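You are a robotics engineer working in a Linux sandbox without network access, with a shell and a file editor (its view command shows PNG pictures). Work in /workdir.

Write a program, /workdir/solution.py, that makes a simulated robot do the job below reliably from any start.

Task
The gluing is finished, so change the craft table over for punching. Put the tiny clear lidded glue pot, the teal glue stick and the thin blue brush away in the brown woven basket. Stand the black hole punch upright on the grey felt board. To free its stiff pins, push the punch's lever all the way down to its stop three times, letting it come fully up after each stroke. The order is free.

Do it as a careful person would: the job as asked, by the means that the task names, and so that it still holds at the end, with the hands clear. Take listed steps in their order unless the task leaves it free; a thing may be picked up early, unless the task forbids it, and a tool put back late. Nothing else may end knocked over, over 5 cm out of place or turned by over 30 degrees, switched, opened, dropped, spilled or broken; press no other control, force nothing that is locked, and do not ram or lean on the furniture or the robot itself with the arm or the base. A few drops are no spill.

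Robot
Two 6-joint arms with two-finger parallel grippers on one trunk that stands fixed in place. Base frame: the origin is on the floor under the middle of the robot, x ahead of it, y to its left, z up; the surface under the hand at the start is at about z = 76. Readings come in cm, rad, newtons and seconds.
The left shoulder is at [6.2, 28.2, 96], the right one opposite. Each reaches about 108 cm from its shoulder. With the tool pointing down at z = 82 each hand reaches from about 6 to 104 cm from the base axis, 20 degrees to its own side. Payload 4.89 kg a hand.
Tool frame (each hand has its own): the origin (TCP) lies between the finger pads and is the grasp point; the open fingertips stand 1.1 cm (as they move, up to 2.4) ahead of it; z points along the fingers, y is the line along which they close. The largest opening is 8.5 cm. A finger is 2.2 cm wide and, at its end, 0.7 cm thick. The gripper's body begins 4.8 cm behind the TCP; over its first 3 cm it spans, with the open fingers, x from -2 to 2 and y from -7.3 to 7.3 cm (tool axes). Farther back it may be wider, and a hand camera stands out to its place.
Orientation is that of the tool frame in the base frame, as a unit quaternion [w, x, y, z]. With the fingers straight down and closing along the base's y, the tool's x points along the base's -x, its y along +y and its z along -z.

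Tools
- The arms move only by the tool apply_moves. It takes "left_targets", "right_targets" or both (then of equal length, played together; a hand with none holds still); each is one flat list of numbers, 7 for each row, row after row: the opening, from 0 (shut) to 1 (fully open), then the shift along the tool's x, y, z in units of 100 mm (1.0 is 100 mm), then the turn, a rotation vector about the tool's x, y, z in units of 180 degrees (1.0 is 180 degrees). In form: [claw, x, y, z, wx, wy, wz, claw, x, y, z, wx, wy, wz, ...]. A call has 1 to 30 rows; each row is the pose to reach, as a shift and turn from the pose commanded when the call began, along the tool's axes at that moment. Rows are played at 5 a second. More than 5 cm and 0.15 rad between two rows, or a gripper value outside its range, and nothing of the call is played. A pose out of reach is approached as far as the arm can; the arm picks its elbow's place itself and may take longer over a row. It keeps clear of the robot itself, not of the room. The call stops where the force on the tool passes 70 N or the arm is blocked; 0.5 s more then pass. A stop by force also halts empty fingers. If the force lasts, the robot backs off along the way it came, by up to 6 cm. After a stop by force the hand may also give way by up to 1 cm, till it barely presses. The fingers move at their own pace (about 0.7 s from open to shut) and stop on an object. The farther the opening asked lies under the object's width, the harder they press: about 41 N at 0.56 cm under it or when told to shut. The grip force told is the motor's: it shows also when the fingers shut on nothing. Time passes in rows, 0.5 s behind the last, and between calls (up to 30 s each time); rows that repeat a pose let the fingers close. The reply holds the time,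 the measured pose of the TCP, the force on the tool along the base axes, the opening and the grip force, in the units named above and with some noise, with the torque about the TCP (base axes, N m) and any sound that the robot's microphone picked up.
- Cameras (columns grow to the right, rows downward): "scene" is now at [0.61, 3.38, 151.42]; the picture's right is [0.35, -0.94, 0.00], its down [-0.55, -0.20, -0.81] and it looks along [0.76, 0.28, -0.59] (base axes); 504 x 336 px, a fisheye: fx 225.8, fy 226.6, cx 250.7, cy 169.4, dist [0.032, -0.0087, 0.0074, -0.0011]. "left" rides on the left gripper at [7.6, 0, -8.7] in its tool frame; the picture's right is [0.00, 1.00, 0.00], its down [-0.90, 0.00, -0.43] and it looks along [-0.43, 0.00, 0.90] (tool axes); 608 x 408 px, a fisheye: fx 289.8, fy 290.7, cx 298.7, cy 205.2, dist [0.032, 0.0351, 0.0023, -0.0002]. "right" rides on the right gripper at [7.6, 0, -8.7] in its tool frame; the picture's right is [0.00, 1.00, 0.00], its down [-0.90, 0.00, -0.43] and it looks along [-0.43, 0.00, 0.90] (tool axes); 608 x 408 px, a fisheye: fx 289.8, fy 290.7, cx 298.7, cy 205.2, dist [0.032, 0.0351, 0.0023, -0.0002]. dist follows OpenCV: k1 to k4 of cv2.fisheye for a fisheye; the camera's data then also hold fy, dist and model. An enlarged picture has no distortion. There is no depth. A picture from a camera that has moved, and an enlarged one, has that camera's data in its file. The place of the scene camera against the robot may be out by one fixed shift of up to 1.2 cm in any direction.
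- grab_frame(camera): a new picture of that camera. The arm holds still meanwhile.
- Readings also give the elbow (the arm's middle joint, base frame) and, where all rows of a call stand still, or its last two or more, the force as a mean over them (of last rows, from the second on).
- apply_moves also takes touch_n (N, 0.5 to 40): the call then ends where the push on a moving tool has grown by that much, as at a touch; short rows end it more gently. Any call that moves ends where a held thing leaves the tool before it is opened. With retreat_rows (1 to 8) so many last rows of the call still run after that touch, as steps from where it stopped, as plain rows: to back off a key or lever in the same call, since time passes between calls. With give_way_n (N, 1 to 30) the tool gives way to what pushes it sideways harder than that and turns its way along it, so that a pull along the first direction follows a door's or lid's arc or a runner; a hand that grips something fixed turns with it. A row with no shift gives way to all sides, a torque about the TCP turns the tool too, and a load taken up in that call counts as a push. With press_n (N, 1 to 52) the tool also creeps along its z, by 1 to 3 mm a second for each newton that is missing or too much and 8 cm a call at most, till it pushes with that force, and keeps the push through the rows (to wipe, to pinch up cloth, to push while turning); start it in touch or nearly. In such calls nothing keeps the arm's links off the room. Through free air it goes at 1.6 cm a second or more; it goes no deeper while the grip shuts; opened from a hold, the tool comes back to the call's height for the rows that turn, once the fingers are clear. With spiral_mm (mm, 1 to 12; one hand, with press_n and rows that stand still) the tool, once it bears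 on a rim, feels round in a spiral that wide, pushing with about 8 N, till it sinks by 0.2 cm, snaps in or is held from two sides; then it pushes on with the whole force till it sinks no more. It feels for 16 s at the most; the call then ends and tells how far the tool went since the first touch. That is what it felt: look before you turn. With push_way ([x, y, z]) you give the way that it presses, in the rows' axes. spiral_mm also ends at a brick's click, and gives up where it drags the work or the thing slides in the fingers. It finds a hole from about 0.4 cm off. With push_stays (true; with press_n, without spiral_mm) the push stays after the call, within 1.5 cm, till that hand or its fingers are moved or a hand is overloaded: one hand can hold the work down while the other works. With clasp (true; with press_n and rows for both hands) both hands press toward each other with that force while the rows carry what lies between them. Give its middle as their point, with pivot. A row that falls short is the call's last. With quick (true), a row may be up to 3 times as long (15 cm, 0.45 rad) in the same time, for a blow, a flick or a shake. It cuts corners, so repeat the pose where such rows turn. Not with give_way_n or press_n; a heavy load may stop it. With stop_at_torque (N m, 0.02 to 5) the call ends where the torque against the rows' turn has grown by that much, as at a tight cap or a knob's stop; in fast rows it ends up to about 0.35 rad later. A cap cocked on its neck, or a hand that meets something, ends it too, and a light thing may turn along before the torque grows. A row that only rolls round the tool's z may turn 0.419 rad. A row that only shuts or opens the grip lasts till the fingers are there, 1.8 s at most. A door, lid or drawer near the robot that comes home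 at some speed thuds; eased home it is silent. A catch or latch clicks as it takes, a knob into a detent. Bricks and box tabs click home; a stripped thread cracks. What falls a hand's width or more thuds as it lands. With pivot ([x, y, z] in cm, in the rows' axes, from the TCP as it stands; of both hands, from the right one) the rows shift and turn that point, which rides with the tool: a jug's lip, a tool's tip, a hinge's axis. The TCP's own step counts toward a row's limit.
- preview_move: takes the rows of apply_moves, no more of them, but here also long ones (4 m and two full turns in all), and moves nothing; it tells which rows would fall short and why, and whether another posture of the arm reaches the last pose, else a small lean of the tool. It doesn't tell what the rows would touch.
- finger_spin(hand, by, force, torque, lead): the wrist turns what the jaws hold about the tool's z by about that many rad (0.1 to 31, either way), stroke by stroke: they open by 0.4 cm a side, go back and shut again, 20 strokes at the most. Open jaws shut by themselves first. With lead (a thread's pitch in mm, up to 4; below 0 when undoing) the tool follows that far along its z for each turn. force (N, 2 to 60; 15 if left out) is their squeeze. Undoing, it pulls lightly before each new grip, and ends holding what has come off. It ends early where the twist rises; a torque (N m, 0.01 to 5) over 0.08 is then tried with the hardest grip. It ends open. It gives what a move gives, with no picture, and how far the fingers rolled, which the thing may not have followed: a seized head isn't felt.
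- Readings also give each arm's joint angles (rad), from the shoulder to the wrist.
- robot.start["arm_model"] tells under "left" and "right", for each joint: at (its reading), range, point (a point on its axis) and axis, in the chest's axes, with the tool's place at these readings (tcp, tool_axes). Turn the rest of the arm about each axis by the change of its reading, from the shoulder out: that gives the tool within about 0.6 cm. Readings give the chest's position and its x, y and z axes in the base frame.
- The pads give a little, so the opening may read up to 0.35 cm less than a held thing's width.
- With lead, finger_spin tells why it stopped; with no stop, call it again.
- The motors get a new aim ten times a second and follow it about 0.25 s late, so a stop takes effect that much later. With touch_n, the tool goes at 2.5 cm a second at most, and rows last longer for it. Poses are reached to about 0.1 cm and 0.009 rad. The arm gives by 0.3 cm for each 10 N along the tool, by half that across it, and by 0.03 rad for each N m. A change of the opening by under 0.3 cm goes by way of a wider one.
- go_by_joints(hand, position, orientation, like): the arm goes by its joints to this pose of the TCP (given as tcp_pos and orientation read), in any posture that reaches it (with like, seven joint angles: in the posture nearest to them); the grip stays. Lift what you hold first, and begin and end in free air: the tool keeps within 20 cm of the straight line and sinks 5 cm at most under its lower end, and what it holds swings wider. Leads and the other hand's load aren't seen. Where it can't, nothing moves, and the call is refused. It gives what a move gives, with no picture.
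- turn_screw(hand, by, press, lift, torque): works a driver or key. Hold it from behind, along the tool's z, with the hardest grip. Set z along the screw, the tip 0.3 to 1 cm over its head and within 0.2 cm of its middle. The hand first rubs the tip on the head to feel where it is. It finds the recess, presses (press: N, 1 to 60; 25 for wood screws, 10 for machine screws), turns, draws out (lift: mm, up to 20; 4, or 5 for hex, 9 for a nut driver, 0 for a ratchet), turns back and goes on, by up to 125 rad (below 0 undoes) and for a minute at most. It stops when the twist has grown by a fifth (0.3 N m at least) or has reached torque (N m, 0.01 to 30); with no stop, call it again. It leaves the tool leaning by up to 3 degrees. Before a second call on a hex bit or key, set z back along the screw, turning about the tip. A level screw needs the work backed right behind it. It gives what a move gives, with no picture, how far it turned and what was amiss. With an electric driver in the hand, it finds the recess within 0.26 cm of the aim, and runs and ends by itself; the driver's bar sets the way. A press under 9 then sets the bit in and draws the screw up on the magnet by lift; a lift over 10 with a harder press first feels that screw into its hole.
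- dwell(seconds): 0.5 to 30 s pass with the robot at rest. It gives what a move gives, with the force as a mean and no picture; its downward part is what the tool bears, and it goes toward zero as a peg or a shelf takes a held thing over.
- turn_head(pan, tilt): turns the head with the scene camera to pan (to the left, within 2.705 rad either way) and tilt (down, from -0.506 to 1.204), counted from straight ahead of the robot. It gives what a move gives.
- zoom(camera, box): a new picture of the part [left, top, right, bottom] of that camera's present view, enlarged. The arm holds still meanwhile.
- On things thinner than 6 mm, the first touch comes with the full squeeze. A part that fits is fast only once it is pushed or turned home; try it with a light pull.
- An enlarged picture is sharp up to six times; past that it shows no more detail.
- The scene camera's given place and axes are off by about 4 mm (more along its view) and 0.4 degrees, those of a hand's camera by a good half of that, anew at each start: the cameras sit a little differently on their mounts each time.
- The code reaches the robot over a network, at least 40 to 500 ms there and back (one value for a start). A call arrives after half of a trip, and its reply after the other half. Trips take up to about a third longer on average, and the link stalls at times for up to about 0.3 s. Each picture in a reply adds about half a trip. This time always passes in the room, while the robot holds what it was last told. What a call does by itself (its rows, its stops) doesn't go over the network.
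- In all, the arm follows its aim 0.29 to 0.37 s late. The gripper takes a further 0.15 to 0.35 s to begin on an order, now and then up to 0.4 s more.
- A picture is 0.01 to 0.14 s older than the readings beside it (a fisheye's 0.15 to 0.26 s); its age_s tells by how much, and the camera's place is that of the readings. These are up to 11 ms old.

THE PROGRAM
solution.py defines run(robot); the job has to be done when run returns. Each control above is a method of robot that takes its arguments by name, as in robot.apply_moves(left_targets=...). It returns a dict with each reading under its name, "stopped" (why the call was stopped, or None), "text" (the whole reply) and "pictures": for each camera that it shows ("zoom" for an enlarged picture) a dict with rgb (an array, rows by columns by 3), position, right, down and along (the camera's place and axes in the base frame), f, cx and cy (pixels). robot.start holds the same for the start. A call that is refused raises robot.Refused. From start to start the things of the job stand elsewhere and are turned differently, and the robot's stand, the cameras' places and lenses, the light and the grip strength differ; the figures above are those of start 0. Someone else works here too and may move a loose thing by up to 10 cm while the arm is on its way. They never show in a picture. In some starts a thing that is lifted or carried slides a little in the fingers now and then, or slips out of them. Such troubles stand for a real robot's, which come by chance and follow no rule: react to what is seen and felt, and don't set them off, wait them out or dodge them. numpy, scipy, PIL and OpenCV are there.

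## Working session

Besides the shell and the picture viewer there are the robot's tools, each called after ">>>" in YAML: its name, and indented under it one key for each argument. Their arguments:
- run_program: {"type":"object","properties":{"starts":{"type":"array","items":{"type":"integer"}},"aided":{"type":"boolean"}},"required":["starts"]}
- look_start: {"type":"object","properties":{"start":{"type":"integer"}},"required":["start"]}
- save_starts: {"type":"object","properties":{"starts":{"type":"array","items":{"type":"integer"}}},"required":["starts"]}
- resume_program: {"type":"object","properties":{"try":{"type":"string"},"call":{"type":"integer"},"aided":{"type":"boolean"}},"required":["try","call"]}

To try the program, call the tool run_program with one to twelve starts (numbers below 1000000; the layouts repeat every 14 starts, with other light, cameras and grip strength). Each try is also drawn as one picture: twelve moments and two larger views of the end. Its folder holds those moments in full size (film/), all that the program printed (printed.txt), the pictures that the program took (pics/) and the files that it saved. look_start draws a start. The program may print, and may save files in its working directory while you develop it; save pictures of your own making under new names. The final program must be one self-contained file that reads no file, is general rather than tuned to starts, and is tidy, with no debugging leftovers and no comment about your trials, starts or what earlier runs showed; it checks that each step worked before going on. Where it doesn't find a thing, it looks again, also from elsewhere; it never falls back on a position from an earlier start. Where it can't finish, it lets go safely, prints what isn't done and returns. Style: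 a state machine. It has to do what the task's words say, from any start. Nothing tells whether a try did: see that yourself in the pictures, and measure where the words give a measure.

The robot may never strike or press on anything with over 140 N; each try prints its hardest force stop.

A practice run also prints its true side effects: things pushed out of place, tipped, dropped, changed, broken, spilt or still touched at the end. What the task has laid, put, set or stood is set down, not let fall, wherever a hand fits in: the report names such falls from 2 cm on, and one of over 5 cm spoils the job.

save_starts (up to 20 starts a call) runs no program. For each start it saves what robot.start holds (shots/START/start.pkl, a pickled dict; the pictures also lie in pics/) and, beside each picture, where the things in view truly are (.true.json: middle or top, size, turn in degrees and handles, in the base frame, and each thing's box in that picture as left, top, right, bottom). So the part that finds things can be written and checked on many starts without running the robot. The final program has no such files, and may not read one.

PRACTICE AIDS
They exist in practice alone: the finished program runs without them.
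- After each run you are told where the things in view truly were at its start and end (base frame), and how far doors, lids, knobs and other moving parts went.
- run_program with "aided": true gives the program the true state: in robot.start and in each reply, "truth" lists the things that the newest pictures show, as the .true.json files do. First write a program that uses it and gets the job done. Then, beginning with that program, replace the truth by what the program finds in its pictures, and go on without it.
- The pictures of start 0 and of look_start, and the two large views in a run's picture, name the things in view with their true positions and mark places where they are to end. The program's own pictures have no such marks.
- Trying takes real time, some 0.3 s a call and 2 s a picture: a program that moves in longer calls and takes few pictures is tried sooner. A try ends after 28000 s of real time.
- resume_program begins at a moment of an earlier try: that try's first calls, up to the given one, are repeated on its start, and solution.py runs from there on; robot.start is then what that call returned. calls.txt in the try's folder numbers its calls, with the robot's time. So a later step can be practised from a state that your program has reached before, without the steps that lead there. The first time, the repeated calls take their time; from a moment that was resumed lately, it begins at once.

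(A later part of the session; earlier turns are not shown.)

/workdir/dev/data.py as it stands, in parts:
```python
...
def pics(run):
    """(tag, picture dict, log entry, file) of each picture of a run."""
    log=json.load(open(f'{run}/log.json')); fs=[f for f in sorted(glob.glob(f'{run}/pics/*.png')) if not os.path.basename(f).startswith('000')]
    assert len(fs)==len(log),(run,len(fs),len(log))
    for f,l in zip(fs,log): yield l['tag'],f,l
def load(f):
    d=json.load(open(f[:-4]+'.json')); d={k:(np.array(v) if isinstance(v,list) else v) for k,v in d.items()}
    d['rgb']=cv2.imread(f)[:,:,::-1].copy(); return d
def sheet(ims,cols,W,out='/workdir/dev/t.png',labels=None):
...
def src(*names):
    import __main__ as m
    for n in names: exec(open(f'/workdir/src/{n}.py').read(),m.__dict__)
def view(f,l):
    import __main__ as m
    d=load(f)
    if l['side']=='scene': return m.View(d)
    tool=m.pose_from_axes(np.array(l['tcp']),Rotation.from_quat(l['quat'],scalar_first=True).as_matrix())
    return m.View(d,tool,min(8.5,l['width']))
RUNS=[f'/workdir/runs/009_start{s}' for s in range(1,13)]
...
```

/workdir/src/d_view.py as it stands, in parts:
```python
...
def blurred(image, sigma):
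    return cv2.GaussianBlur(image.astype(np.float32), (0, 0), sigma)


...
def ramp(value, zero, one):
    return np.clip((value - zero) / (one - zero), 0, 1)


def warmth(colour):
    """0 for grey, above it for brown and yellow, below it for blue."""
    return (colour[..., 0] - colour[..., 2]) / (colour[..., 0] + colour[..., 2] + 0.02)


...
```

```bash
cd /workdir; cat src/f_job.py
```

```text
# ---------------------------------------------------------------------------- planning grips

@dataclass
class Grip:
    """How a small thing is taken: the tool's pose and the gaps of the fingers."""
    tool: np.ndarray
    opening: float
    width: float


def body_spheres(name, seen):
    """Spheres (x, y, z, radius) along a small thing, in the base frame."""
    radius, length = SHAPES[name]
    along = np.linspace(-1, 1, max(1, round(length))) * max(0.0, length / 2 - radius)
    return np.column_stack([seen.centre + along[:, None] * seen.axis, np.full(len(along), radius)])


@dataclass
class Heap:
    """Things that already lie in the basket, as spheres."""
    spheres: np.ndarray

    def distance(self, points):
        return (np.linalg.norm(points[..., None, :] - self.spheres[:, :3], axis=-1) - self.spheres[:, 3]).min(-1)


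def best_pose(side, options, costs, opening, obstacles, lead_in, posture=1, load=None, least=0.3):
    """The cheapest pose that is reachable and clear, also all along the shift lead_in."""
    options = np.array(options)
    gaps = np.min([clearance(side, shifted(options, share * lead_in), opening, obstacles, posture, load)
                   for share in np.linspace(0, 1, 6)], 0)
    total = np.where(gaps > least, np.array(costs) + 3 * np.maximum(0, 2.0 - gaps), np.inf)
    if not np.isfinite(total.min()):
        raise Trouble("there is no room for the hand")
    return options[total.argmin()]


def plan_grip(side, name, seen, obstacles):
    radius, length = SHAPES[name]
    opening = 2 * radius + 2.0
    if seen.upright:
        depth = 1.3 if name == POT else 2.6
        tips = [(seen.centre + UP * (length / 2 - depth), yaw) for yaw in np.radians(np.arange(-165, 180, 15))]
    else:
        # The end on the camera's side will point up in the basket; the grip is near that end.
        offset = length / 2 - ROD_PLACING[name].grip_from_top
        floor = seen.centre[2] - radius + (0.3 if name == STICK else 0.0)
        tips = [(at_height(seen.centre + s * offset * seen.axis, floor), bearing(-s * seen.axis)) for s in (1, -1)]
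    options, costs = [], []
    for point, yaw in tips:
        for pitch in (0.0, -0.12, 0.12, -0.25, 0.25):
            tool = pose(point + UP * 1.1 * abs(math.sin(pitch)), yaw, pitch)
            options.append(shifted(tool, -fingertip(2 * radius) * tool_axes(tool)[:, 2]))
            beside = np.abs((seen.clutter - point) @ tool_axes(tool))
            in_the_way = np.count_nonzero((beside[:, 0] < 1.3) & (beside[:, 1] < opening / 2 + 0.9))
            wrong_end = not seen.upright and (point - seen.centre) @ seen.axis < 0
            costs.append(0.3 * abs(yaw) + 12 * abs(pitch) + 3 * in_the_way / (len(beside) + 20) + 5 * wrong_end)
    return Grip(best_pose(side, options, costs, opening, obstacles, HOVER * UP), opening, 2 * radius)


def plan_stowing(side, name, seen, grip, load, basket, contents):
    """The tool's pose at which the held thing rests in the basket."""
    radius, length = SHAPES[name]
    obstacles = [Bowl(basket)] + ([Heap(contents)] if len(contents) else [])
    options, costs = [], []
    for yaw in np.radians(np.arange(-165, 180, 15)):
        if seen.upright:
            tool = pose((0, 0, 0), yaw, grip.tool[4])
            spots = [basket + 2.1 * heading(yaw + turn) for turn in np.radians(np.arange(0, 360, 45))]
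            spots += [basket + away * heading(yaw) for away in (1.0, 1.5, 2.6)]
        else:
            placing = ROD_PLACING[name]
            tool = pose((0, 0, 0), yaw, grip.tool[4] + placing.incline)
            spots = [basket + placing.foot_from_middle * heading(yaw) + aside * heading(yaw + np.pi / 2)
                     for aside in (0.0, -1.2, 1.2)]
        riding = placed(load, tool)[0]
        foot = riding[riding[:, 2].argmin()]
        for spot in spots:
            options.append(shifted(tool, at_height(spot, TABLE + BASKET_FLOOR + radius) - foot))
            crowding = 0.0
            if len(contents):
                gap = Heap(contents).distance(placed(load, options[-1])[0]).min() - radius
                crowding = 2 * max(0.0, 2.0 - gap) + 10 * max(0.0, 0.6 - gap)
            costs.append(0.3 * abs(wrapped(yaw - grip.tool[3])) + 0.2 * abs(yaw) + crowding)
    return best_pose(side, options, costs, grip.width + RELEASE_GAP, obstacles, 12 * UP, least=-0.5)


def pinch_pose(punch, hand_over, swing):
    """The pose that pinches the lever's front between the pads, swung round the lever's normal."""
    level = pose(punch.centre + LEVER_PINCH[0] * punch.axis + LEVER_PINCH[1] * UP,
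                 wrapped(bearing(-punch.axis) + hand_over * np.pi / 2), 0.0, hand_over * (np.pi / 2 - LEVER_SLOPE))
    matrix = tool_axes(level) @ Rotation.from_euler("y", swing).as_matrix()
    tips = level[:3] + 1.2 * tool_axes(level)[:, 2]
    return pose_from_axes(tips - 1.2 * matrix[:, 2], matrix)


def turned_about(tool, point, angle):
    """The pose after a turn about the vertical through point."""
    offset = Rotation.from_euler("z", angle).apply(tool[:3] - point)
    return pose(point + offset, tool[3] + angle, tool[4], tool[5])


def carry_way(tool, punch, spot, angle):
    """Poses that carry the pinched punch just over the board's height to spot, turning it by angle."""
    count = math.ceil(max(level_distance(spot, punch.centre) / 2.0, abs(angle) / 0.08, 1))
    way = at_height(spot - punch.centre, 0.0)
    lift = UP * (TABLE + BOARD_HEIGHT + CARRY_GAP - punch.centre[2])
    return np.array([shifted(turned_about(tool, punch.centre, angle * share), lift + way * share)
                     for share in np.linspace(0, 1, count + 1)])


def backed_off(tool):
    return shifted(tool, -PINCH_RUN * tool_axes(tool)[:, 2])


def plan_carry(side, tool, posture, punch, spot, obstacles):
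    """The cost and poses of the best way to the board; the cost is inf if there is none."""
    best = (np.inf, None)
    for angle in np.radians(np.arange(-180, 181, 15)):
        way = carry_way(tool, punch, spot, angle)
        down = shifted(way[-1], -CARRY_GAP * UP)
        tools = np.vstack([way, down, backed_off(down), shifted(backed_off(down), 12 * UP)])
        gap = clearance(side, tools, PINCH_OPENING, obstacles, posture).min()
        joints = arm_solution(side, way, posture)[0]
        if gap > 1.0 and np.abs(np.diff(joints, axis=0)).max() < 0.45:
            cost = abs(angle) + max(0.0, 3.0 - gap) + 2 * max(0.0, 0.6 - np.abs(np.sin(joints[:, 4])).min())
            best = min(best, (cost, way), key=lambda option: option[0])
    return best


def plan_pinch(side, punch, spot, obstacles):
    """The pinch pose and wrist posture from which the punch can best be taken to spot."""
    best = (np.inf, None, None)
    for swing in (0.0, 0.3, -0.3, 0.6, -0.6, 0.85, -0.85):
        for hand_over in (1, -1):
            for posture in (1, -1):
                tool = pinch_pose(punch, hand_over, swing)
                tools = np.array([tool, backed_off(tool), shifted(backed_off(tool), 10 * UP)])
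                cost = 5 * abs(swing) + 0.2 * (posture < 0)
                if cost < best[0] and clearance(side, tools, PINCH_OPENING, obstacles, posture).min() > 1.2:
                    cost += plan_carry(side, tool, posture, punch, spot, obstacles)[0]
                    best = min(best, (cost, tool, posture), key=lambda option: option[0])
    if best[1] is None:
        raise Trouble("the lever cannot be reached")
    return best[1:]


# ---------------------------------------------------------------------------- the job

class Job:
    """The state machine: each state is a method that returns the next state."""

    def __init__(self, robot):
        self.link = Link(robot)
        self.left, self.right = Arm(self.link, "left"), Arm(self.link, "right")
        self.eyes = Eyes(self.left, self.right)
        self.open_tasks = [POT, STICK, BRUSH, PUNCH, LEVER]
        self.failed_tasks = []
        self.troubles = dict.fromkeys(self.open_tasks, 0)
        self.task = POT
        self.grip = self.stow_pose = self.pinch = self.push = None
        self.pinching = False
        self.lever_top, self.strokes = None, 0

    def run(self):
        state = self.choose_task
        while state:
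            try:
                state = state()
            except Trouble as trouble:
                print(f"{self.task}: {trouble}")
                state = self.recover
            except OutOfCalls:
                self.link.calls_left = 60
                self.troubles = {task: max(count, MOST_TROUBLES) for task, count in self.troubles.items()}
                state = self.recover
        print("Not done: " + ", ".join(self.failed_tasks) if self.failed_tasks else "All done.")

    @property
    def arm(self):
        return self.right if self.task in (PUNCH, LEVER) else self.left

    def obstacles(self, but=None):
        known, posts = self.eyes.known, []
        if BASKET in known:
            posts.append(Post(known[BASKET].centre, BASKET_HANDLE_REACH, TABLE + BASKET_TOP))
        if STICK in known and but != STICK and known[STICK].upright:
            posts.append(Post(known[STICK].centre, STICK_RADIUS, TABLE + STICK_LENGTH))
        if PUNCH in known and but != PUNCH:
            posts.append(Post(known[PUNCH].centre, 7.8, known[PUNCH].centre[2] + 7.5))
        return posts

    def choose_task(self):
        if not self.open_tasks:
            return None
        self.task = self.open_tasks[0]
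        if self.troubles[self.task] >= MOST_TROUBLES:
            self.failed_tasks.append(self.open_tasks.pop(0))
            return self.choose_task
        return {PUNCH: self.find_punch, LEVER: self.find_lever}.get(self.task, self.find_thing)

    def task_done(self):
        self.open_tasks.remove(self.task)
        return self.choose_task

    # ---- the three small things

    def find_thing(self):
        self.eyes.find(BASKET)
        self.eyes.find(self.task)
        return self.approach_thing

    def approach_thing(self):
        arm = self.left
        for _ in range(4):
            seen = self.eyes.known[self.task]
            self.grip = plan_grip(arm.side, self.task, seen, self.obstacles(but=self.task))
            arm.opening = FULL_OPENING
            arm.travel(shifted(self.grip.tool, HOVER * UP))
            closer = self.eyes.confirm(arm, self.task)
            if level_distance(closer.centre, seen.centre) < 1.0 and closer.upright == seen.upright:
                self.grip.tool = shifted(self.grip.tool, closer.centre - seen.centre)
                return self.grasp_thing
        raise Trouble("it keeps being somewhere else")

    def grasp_thing(self):
        arm, grip, seen = self.left, self.grip, self.eyes.known[self.task]
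        arm.opening = grip.opening
        arm.move(shifted(grip.tool, HOVER * UP))
        if self.task == BRUSH:
            arm.move(shifted(grip.tool, 1.2 * UP), step=1.0, guard=3.0)
            if not arm.feel(-2.0 * UP, 2.0, step=0.15):
                raise Trouble("no surface was felt under it")
            grip.tool[2] = arm.tool[2]
        else:
            arm.move(grip.tool, step=1.0, guard=3.0)
        width = arm.set_opening(0.0)
        if not 0.3 * grip.width < width < grip.width + 0.7:
            raise Trouble(f"the fingers closed to {width:.1f} cm")
        spheres = body_spheres(self.task, seen)
        arm.load = np.column_stack([(spheres[:, :3] - grip.tool[:3]) @ tool_axes(grip.tool), spheres[:, 3]])
        arm.move(shifted(arm.tool, 4 * UP), step=1.2)
        return self.carry_thing

    def carry_thing(self):
        arm, seen = self.left, self.eyes.known[self.task]
        for _ in range(4):
            basket = self.eyes.known[BASKET].centre
            self.stow_pose = plan_stowing(arm.side, self.task, seen, self.grip, arm.load, basket, self.eyes.contents())
            arm.travel(arm.raised(self.stow_pose, 1))
            if not arm.is_holding():
                raise Trouble("the fingers are empty")
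            closer = self.eyes.confirm(arm, BASKET).centre
            if level_distance(closer, basket) < 1.5:
                self.stow_pose = shifted(self.stow_pose, closer - basket)
                return self.set_thing_down
        raise Trouble("the basket keeps being somewhere else")

    def set_thing_down(self):
        arm = self.left
        goal = pose(self.stow_pose[:3], *arm.tool[3:])
        arm.move(pose(at_height(goal, arm.tool[2]), *goal[3:]))
        if not arm.feel(UP * (goal[2] + 1.5 - arm.tool[2]), 2.5, step=0.5):
            arm.feel(-2.1 * UP, 1.3)
        if arm.tool[2] > goal[2] + 3.0:
            raise Trouble("it met something above the basket's floor")
        self.eyes.note_stowed(self.task, np.column_stack([placed(arm.load, arm.tool)[0], arm.load[:, 3]]))
        self.let_go()
        return self.check_basket

    def let_go(self):
        """Opens the fingers just enough and draws the hand clear."""
        arm = self.arm
        arm.set_opening(PINCH_OPENING if self.pinching else min(FULL_OPENING, arm.read("gripper_width") + RELEASE_GAP))
        arm.load = None
        arm.move(shifted(arm.tool, -(PINCH_RUN if self.pinching else 1.5) * tool_axes(arm.tool)[:, 2]), step=1.0)
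        self.pinching = False
        arm.move(arm.raised(arm.tool, arm.posture), step=2.0)

    def check_basket(self):
        if self.task not in self.eyes.look_into_basket():
            raise Trouble("it is not to be seen in the basket")
        return self.task_done

    # ---- the punch

    def find_punch(self):
        self.left.park()
        self.eyes.find(BOARD)
        self.eyes.find(PUNCH)
        return self.task_done if self.eyes.punch_is_on_board() else self.approach_lever

    def approach_lever(self):
        arm, punch = self.right, self.eyes.known[PUNCH]
        self.pinch, posture = plan_pinch(arm.side, punch, self.eyes.known[BOARD].centre, self.obstacles(but=PUNCH))
        arm.opening = PINCH_OPENING
        arm.travel(backed_off(self.pinch), posture)
        closer = self.eyes.confirm(arm, PUNCH)
        if level_distance(closer.centre, punch.centre) > 1.0 or closer.axis @ punch.axis < 0.98:
            raise Trouble("it has been moved")
        self.eyes.known[PUNCH] = punch
        return self.pinch_lever

    def pinch_lever(self):
        arm = self.right
        self.pinching = True
        arm.move(pose(self.pinch[:3], *arm.tool[3:]), step=1.0, guard=4.0)
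        width = arm.set_opening(0.0)
        if not 0.4 < width < 1.8:
            raise Trouble(f"the fingers closed to {width:.1f} cm")
        arm.load = np.zeros((0, 4))
        return self.carry_punch

    def carry_punch(self):
        arm, punch = self.right, self.eyes.known[PUNCH]
        board = self.eyes.known[BOARD]
        _, way = plan_carry(arm.side, arm.tool, arm.posture, punch, board.centre, self.obstacles(but=PUNCH))
        if way is None:
            raise Trouble("there is no way to the board")
        turn = way[-1][3] - arm.tool[3]
        arm.move(way[0], step=0.8)
        arm.move(*way[1:], step=2.1, turn=0.1)
        self.eyes.known[PUNCH] = Sighting(board.centre, heading(bearing(punch.axis) + turn))
        self.eyes.confirm(arm, BOARD)
        return self.set_punch_down

    def set_punch_down(self):
        if not self.right.feel(-(CARRY_GAP + 0.8) * UP, 3.0, step=0.25):
            raise Trouble("the board was not felt under it")
        self.let_go()
        return self.check_punch

    def check_punch(self):
        self.eyes.find(BOARD)
        self.eyes.find(PUNCH)
        if not self.eyes.punch_is_on_board():
            raise Trouble("it does not stand on the board")
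        return self.task_done

    # ---- the strokes

    def find_lever(self):
        arm, punch = self.right, self.eyes.known[PUNCH]
        top = punch.centre + LEVER_PUSH[0] * punch.axis + (LEVER_PUSH[1] + fingertip(0)) * UP
        options = [pose(top, wrapped(bearing(punch.axis) + turn)) for turn in np.arange(4) * np.pi / 2]
        costs = [abs(tool[3]) * 0.3 + index % 2 for index, tool in enumerate(options)]
        self.push = best_pose(arm.side, options, costs, 0.0, self.obstacles(but=PUNCH), 4 * UP)
        arm.opening = 0.0
        arm.travel(shifted(self.push, 4 * UP))
        self.push = pose(self.push[:3], *arm.tool[3:])
        closer = self.eyes.confirm(arm, PUNCH)
        if level_distance(closer.centre, punch.centre) > 1.0:
            raise Trouble("the punch has been moved")
        arm.move(shifted(self.push, 0.8 * UP), step=1.0, guard=4.0)
        self.lever_top = self.touch_lever()
        return self.stroke_lever

    def touch_lever(self):
        """Touches the lever lightly and returns the TCP's height there."""
        if not self.right.feel(-1.6 * UP, 2.0, step=0.15):
            raise Trouble("the lever was not felt")
        return self.right.read("tcp_pos")[2]

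    def push_to(self, z):
        """Aims the TCP at height z; returns the force and the height that it comes to."""
        arm = self.right
        goal = pose(at_height(arm.tool, z), *arm.tool[3:])
        arm.play([*between(arm.tool, goal, 0.45, 1.0), goal, goal])
        return arm.read("mean force")[2], arm.read("tcp_pos")[2]

    def stroke_lever(self):
        """Pushes till more force moves the lever no further."""
        aim = self.lever_top - LEVER_TRAVEL - 1.0
        force, height = self.push_to(aim)
        at_stop = False
        while not at_stop and force < 52 and aim > self.lever_top - 6:
            aim -= 0.35
            earlier_force, earlier_height = force, height
            force, height = self.push_to(aim)
            print('   stroke', round(self.lever_top - self.push[2], 2), round(self.lever_top - height, 2), earlier_force, force, round(earlier_height - height, 2))
            at_stop = force > 25 and earlier_height - height < 0.08
        if not at_stop or self.lever_top - height < 0.7 * LEVER_TRAVEL:
            raise Trouble(f"the lever went down {self.lever_top - height:.1f} cm under {force:.0f} N")
        return self.release_lever

    def release_lever(self):
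        self.right.move(shifted(self.push, 1.0 * UP), step=0.6)
        top = self.touch_lever()
        print('   top', round(top - self.lever_top, 2))
        if top < self.lever_top - 0.3:
            raise Trouble("the lever did not come up")
        self.strokes += 1
        if self.strokes < 3:
            return self.stroke_lever
        self.right.move(self.right.raised(self.right.tool, self.right.posture), step=2.0)
        return self.task_done

    # ---- trouble

    def recover(self):
        """Decides how to go on after trouble, by what the hand still holds."""
        self.troubles[self.task] += 1
        if self.troubles[self.task] > MOST_TROUBLES + 3:
            return self.choose_task
        if not self.arm.is_holding():
            return self.back_off
        return self.carry_thing if self.task != PUNCH and self.troubles[self.task] < MOST_TROUBLES else self.put_down

    def put_down(self):
        """Sets the held thing down: a small one where it was taken, the punch where it is."""
        if not self.pinching:
            self.arm.travel(shifted(self.grip.tool, 3 * UP))
        self.arm.feel(-4.5 * UP, 3.0, step=0.25)
        return self.back_off

    def back_off(self):
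        self.let_go()
        return self.choose_task


def run(robot):
    Job(robot).run()
```

```bash
cd /workdir/dev; cat p6.py; cat p2.py; cat > q1.py <<'E'
from data import *
ims=[];lab=[]
for r in RUNS:
    P=list(pics(r))
    for i in (22,23):
        ims.append(load(P[i][1])['rgb']); lab.append(f'{r[-2:]} {i}')
sheet(ims,6,320,labels=lab)
print(ims[0].shape)
E
python3 q1.py
```

```text
from data import *; src('a_head','b_kin','d_view','e_detect'); DEBUG={}
import time; ims=[]
def over(v,s):
    e=PunchEvidence(v); m=e.covered(s.centre,bearing(s.axis)); im=cv2.resize(v.colour,m.shape[::-1])**.6*.9; im[(m-cv2.erode(m,np.ones((3,3),np.uint8)))>0]=(1,0,0); return im,(e.black+1)/2
for r in RUNS:
    P=list(pics(r)); out=r[-3:]; i=21
    l=P[21][2]; t=T(l,'hole punch')-1.9*UP; v=view(*P[21][1:]); q=spot_black_lump(v,np.array([52,-42,76.]),26); out+=f" lump {DEBUG['lump']:.2f} {(q-t)[:2]}"
    for i in (22,29):
        if i+2>=len(P) or not all(P[k][0]=='find hole punch' for k in range(i,i+3)): continue
        l=P[i][2]; t=T(l,'hole punch')-1.9*UP; V=[view(*P[k][1:]) for k in range(i,i+3)]; t0=time.time()
        s,sc=fit_punch(V,t+[1.2,-1,0],np.arange(8)*np.pi/4); a=math.radians(l['truth']['hole punch']['yaw']-90)
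        d=s.centre-t; out+=f" | {d@heading(a):.2f} {d@heading(a+np.pi/2):.2f} {math.degrees(wrapped(bearing(s.axis)-a)):.1f} {sc} alt {[f for f in DEBUG['fits'] if abs(wrapped(math.radians(f[0])-a))>.5][:1]} {time.time()-t0:.1f}s"
        if r[-2:] in('t1','t4') : ims+=[x for v in V for x in over(v,s)]
    print(out)
sheet(ims,6,304)
from data import *; src('a_head','b_kin','d_view')
def detail(p,a=0.04,b=0.13,soft=0.02):
    L=np.log(p.brightness+0.03); d=blurred(L,a/p.step)-blurred(L,b/p.step); return d/(np.abs(d)+soft)*p.seen
def ring(p,r0,w=0.06):
    x,y=p.offsets(1.6); k=np.exp(-((np.hypot(x,y)-r0)/w)**2); return k/k.sum()
prof={2:[],4:[],5:[]}; ims=[]
for r in RUNS:
    P=list(pics(r)); out=r[-3:]
    for i,hs in ((2,24),(4,9),(5,5)):
        v=view(*P[i][1:]); t=at_height(T(P[i][2],'glue pot'),78.25); c=t if i>2 else np.array([84,18,78.25]); p=v.plan(c,hs,0.05)
        D=detail(p); S=correlated(D,ring(p,1.17)-ring(p,0.96)); d=np.linalg.norm(p.points-t,axis=-1)
        s,q=p.peak(np.where(d<0.6,S,np.nan)); s2,q2=p.peak(np.where(d>0.8,S,np.nan))
        out+=f" | {s:.2f} {(q-t)[:2]} other {s2:.2f} {(q2-t)[:2]}"
        o=p.points-q; rr=np.hypot(o[...,0],o[...,1])+1e-6
        prof[i].append([D[np.abs(rr-k)<0.03].mean() for k in np.arange(0.5,1.6,0.05)])
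    print(out)
print(np.arange(0.5,1.6,0.05))
for i in prof: print(i,np.mean(prof[i],0),'\n ',np.std(prof[i],0))
(608, 608, 3)
```

View /workdir/dev/t.png

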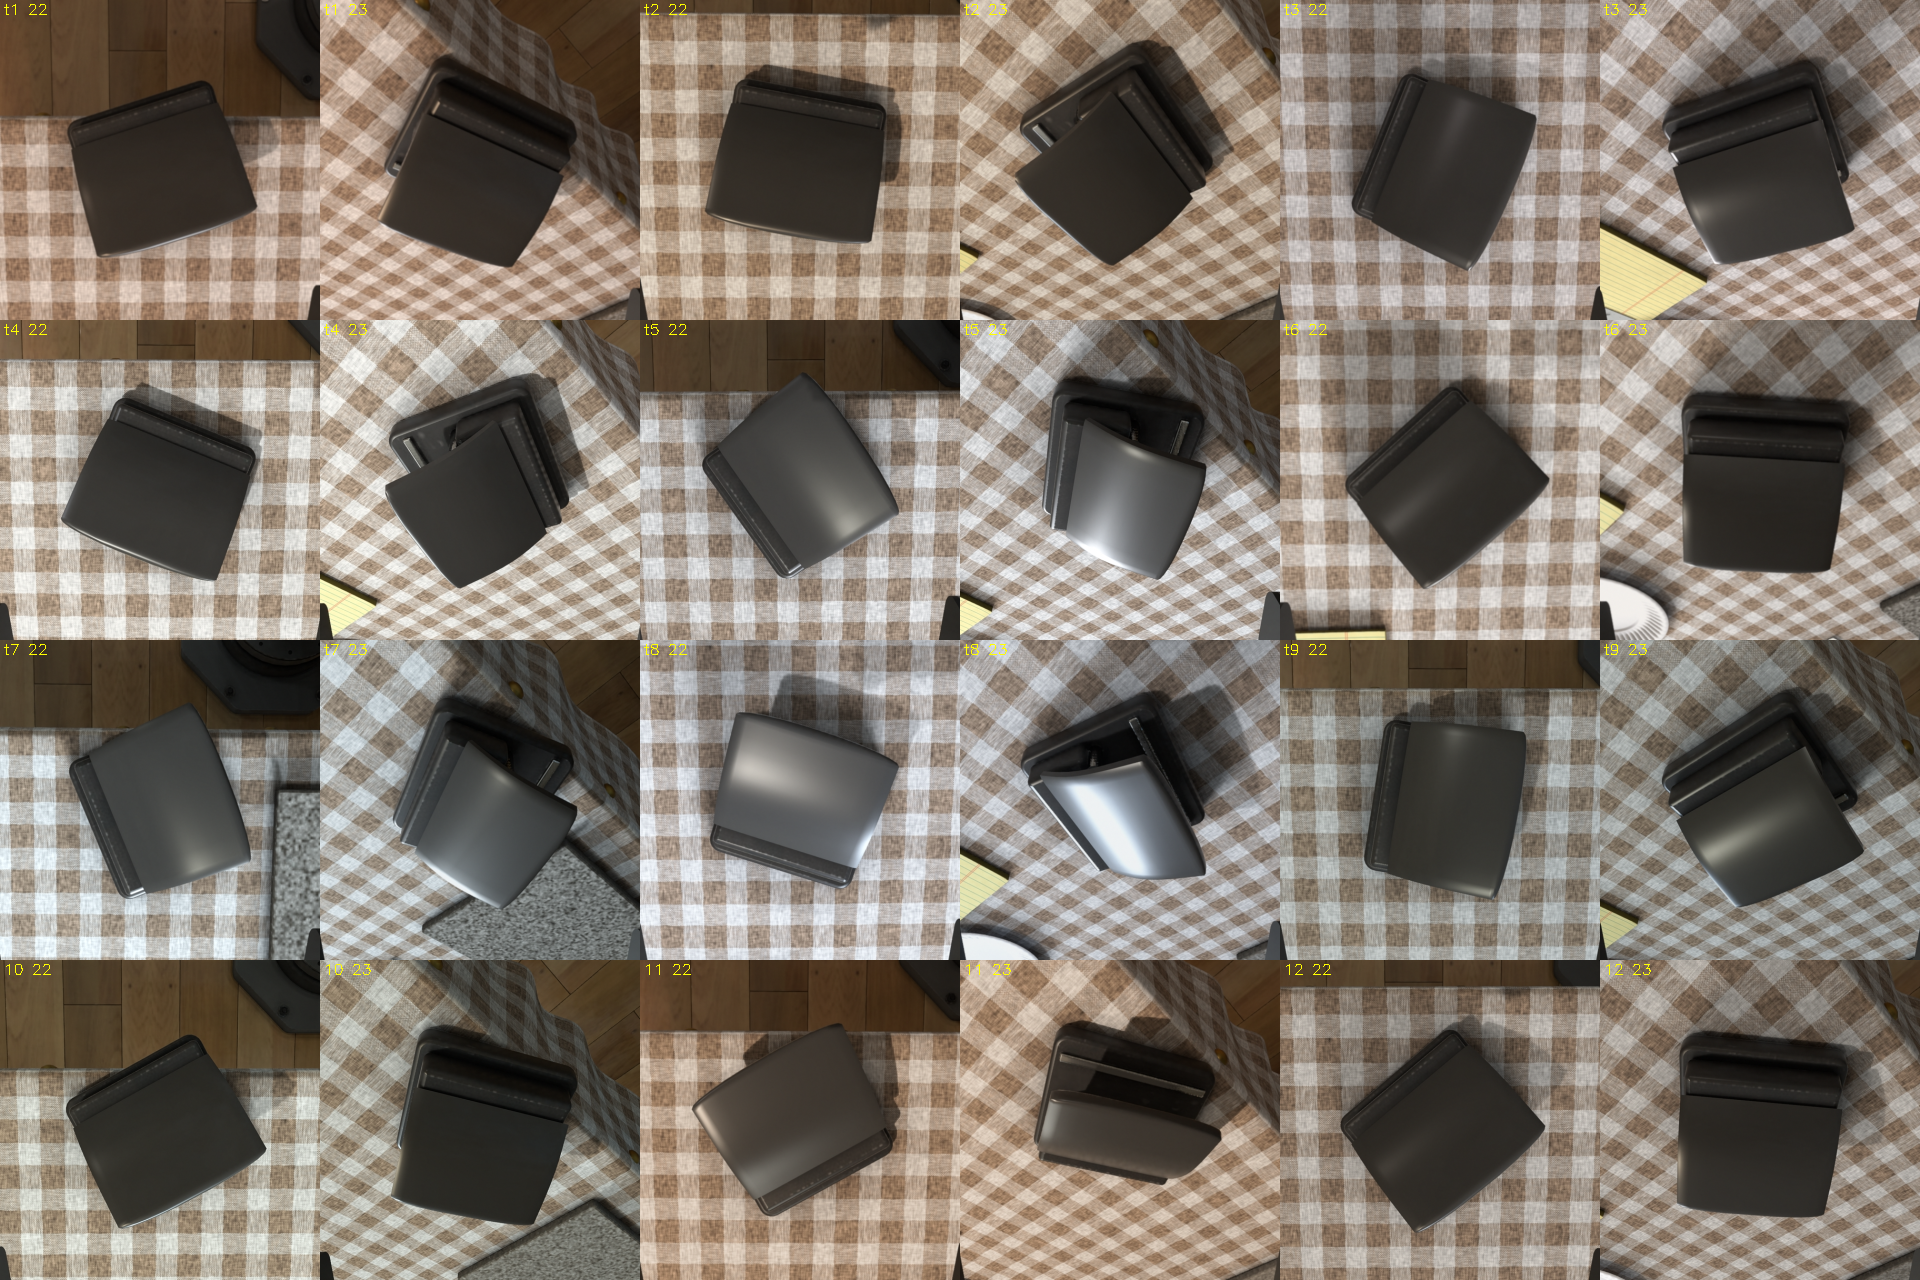

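```bash
cd /workdir/dev; cat > q2.py <<'E'
from data import *; src('a_head','b_kin','d_view','e_detect'); DEBUG={}
def punchlike(colour):
    b=colour.mean(-1); level=np.log(b+0.15)
    rough=blurred(np.abs(blurred(level,0.6)-blurred(level,1.6)),2.0)
    ref=np.percentile(rough,60)
    plain=ndimage.grey_dilation(ramp(rough/ref,0.42,0.22),size=7)
    neutral=ramp(warmth(blurred(colour,1.0)),0.24,0.14)
    return rough/ref/2,np.minimum(np.maximum(plain,ramp(b,0.33,0.22)),neutral)
ims=[];lab=[]
for r in [RUNS[k-1] for k in (2,5,7,8,11,10)]:
    P=list(pics(r))
    for i in (21,22,23,25):
        if i>=len(P): continue
        v=view(*P[i][1:]); c=cv2.resize(v.colour,None,fx=.5,fy=.5,interpolation=cv2.INTER_AREA)
        a,b=punchlike(c); ims+=[c*.9,b*v.free[::2,::2]]; lab+=[f'{r[-2:]} {i}']*2
sheet(ims,8,230,labels=lab)
E
python3 q2.py
```

```text
(no output)
```

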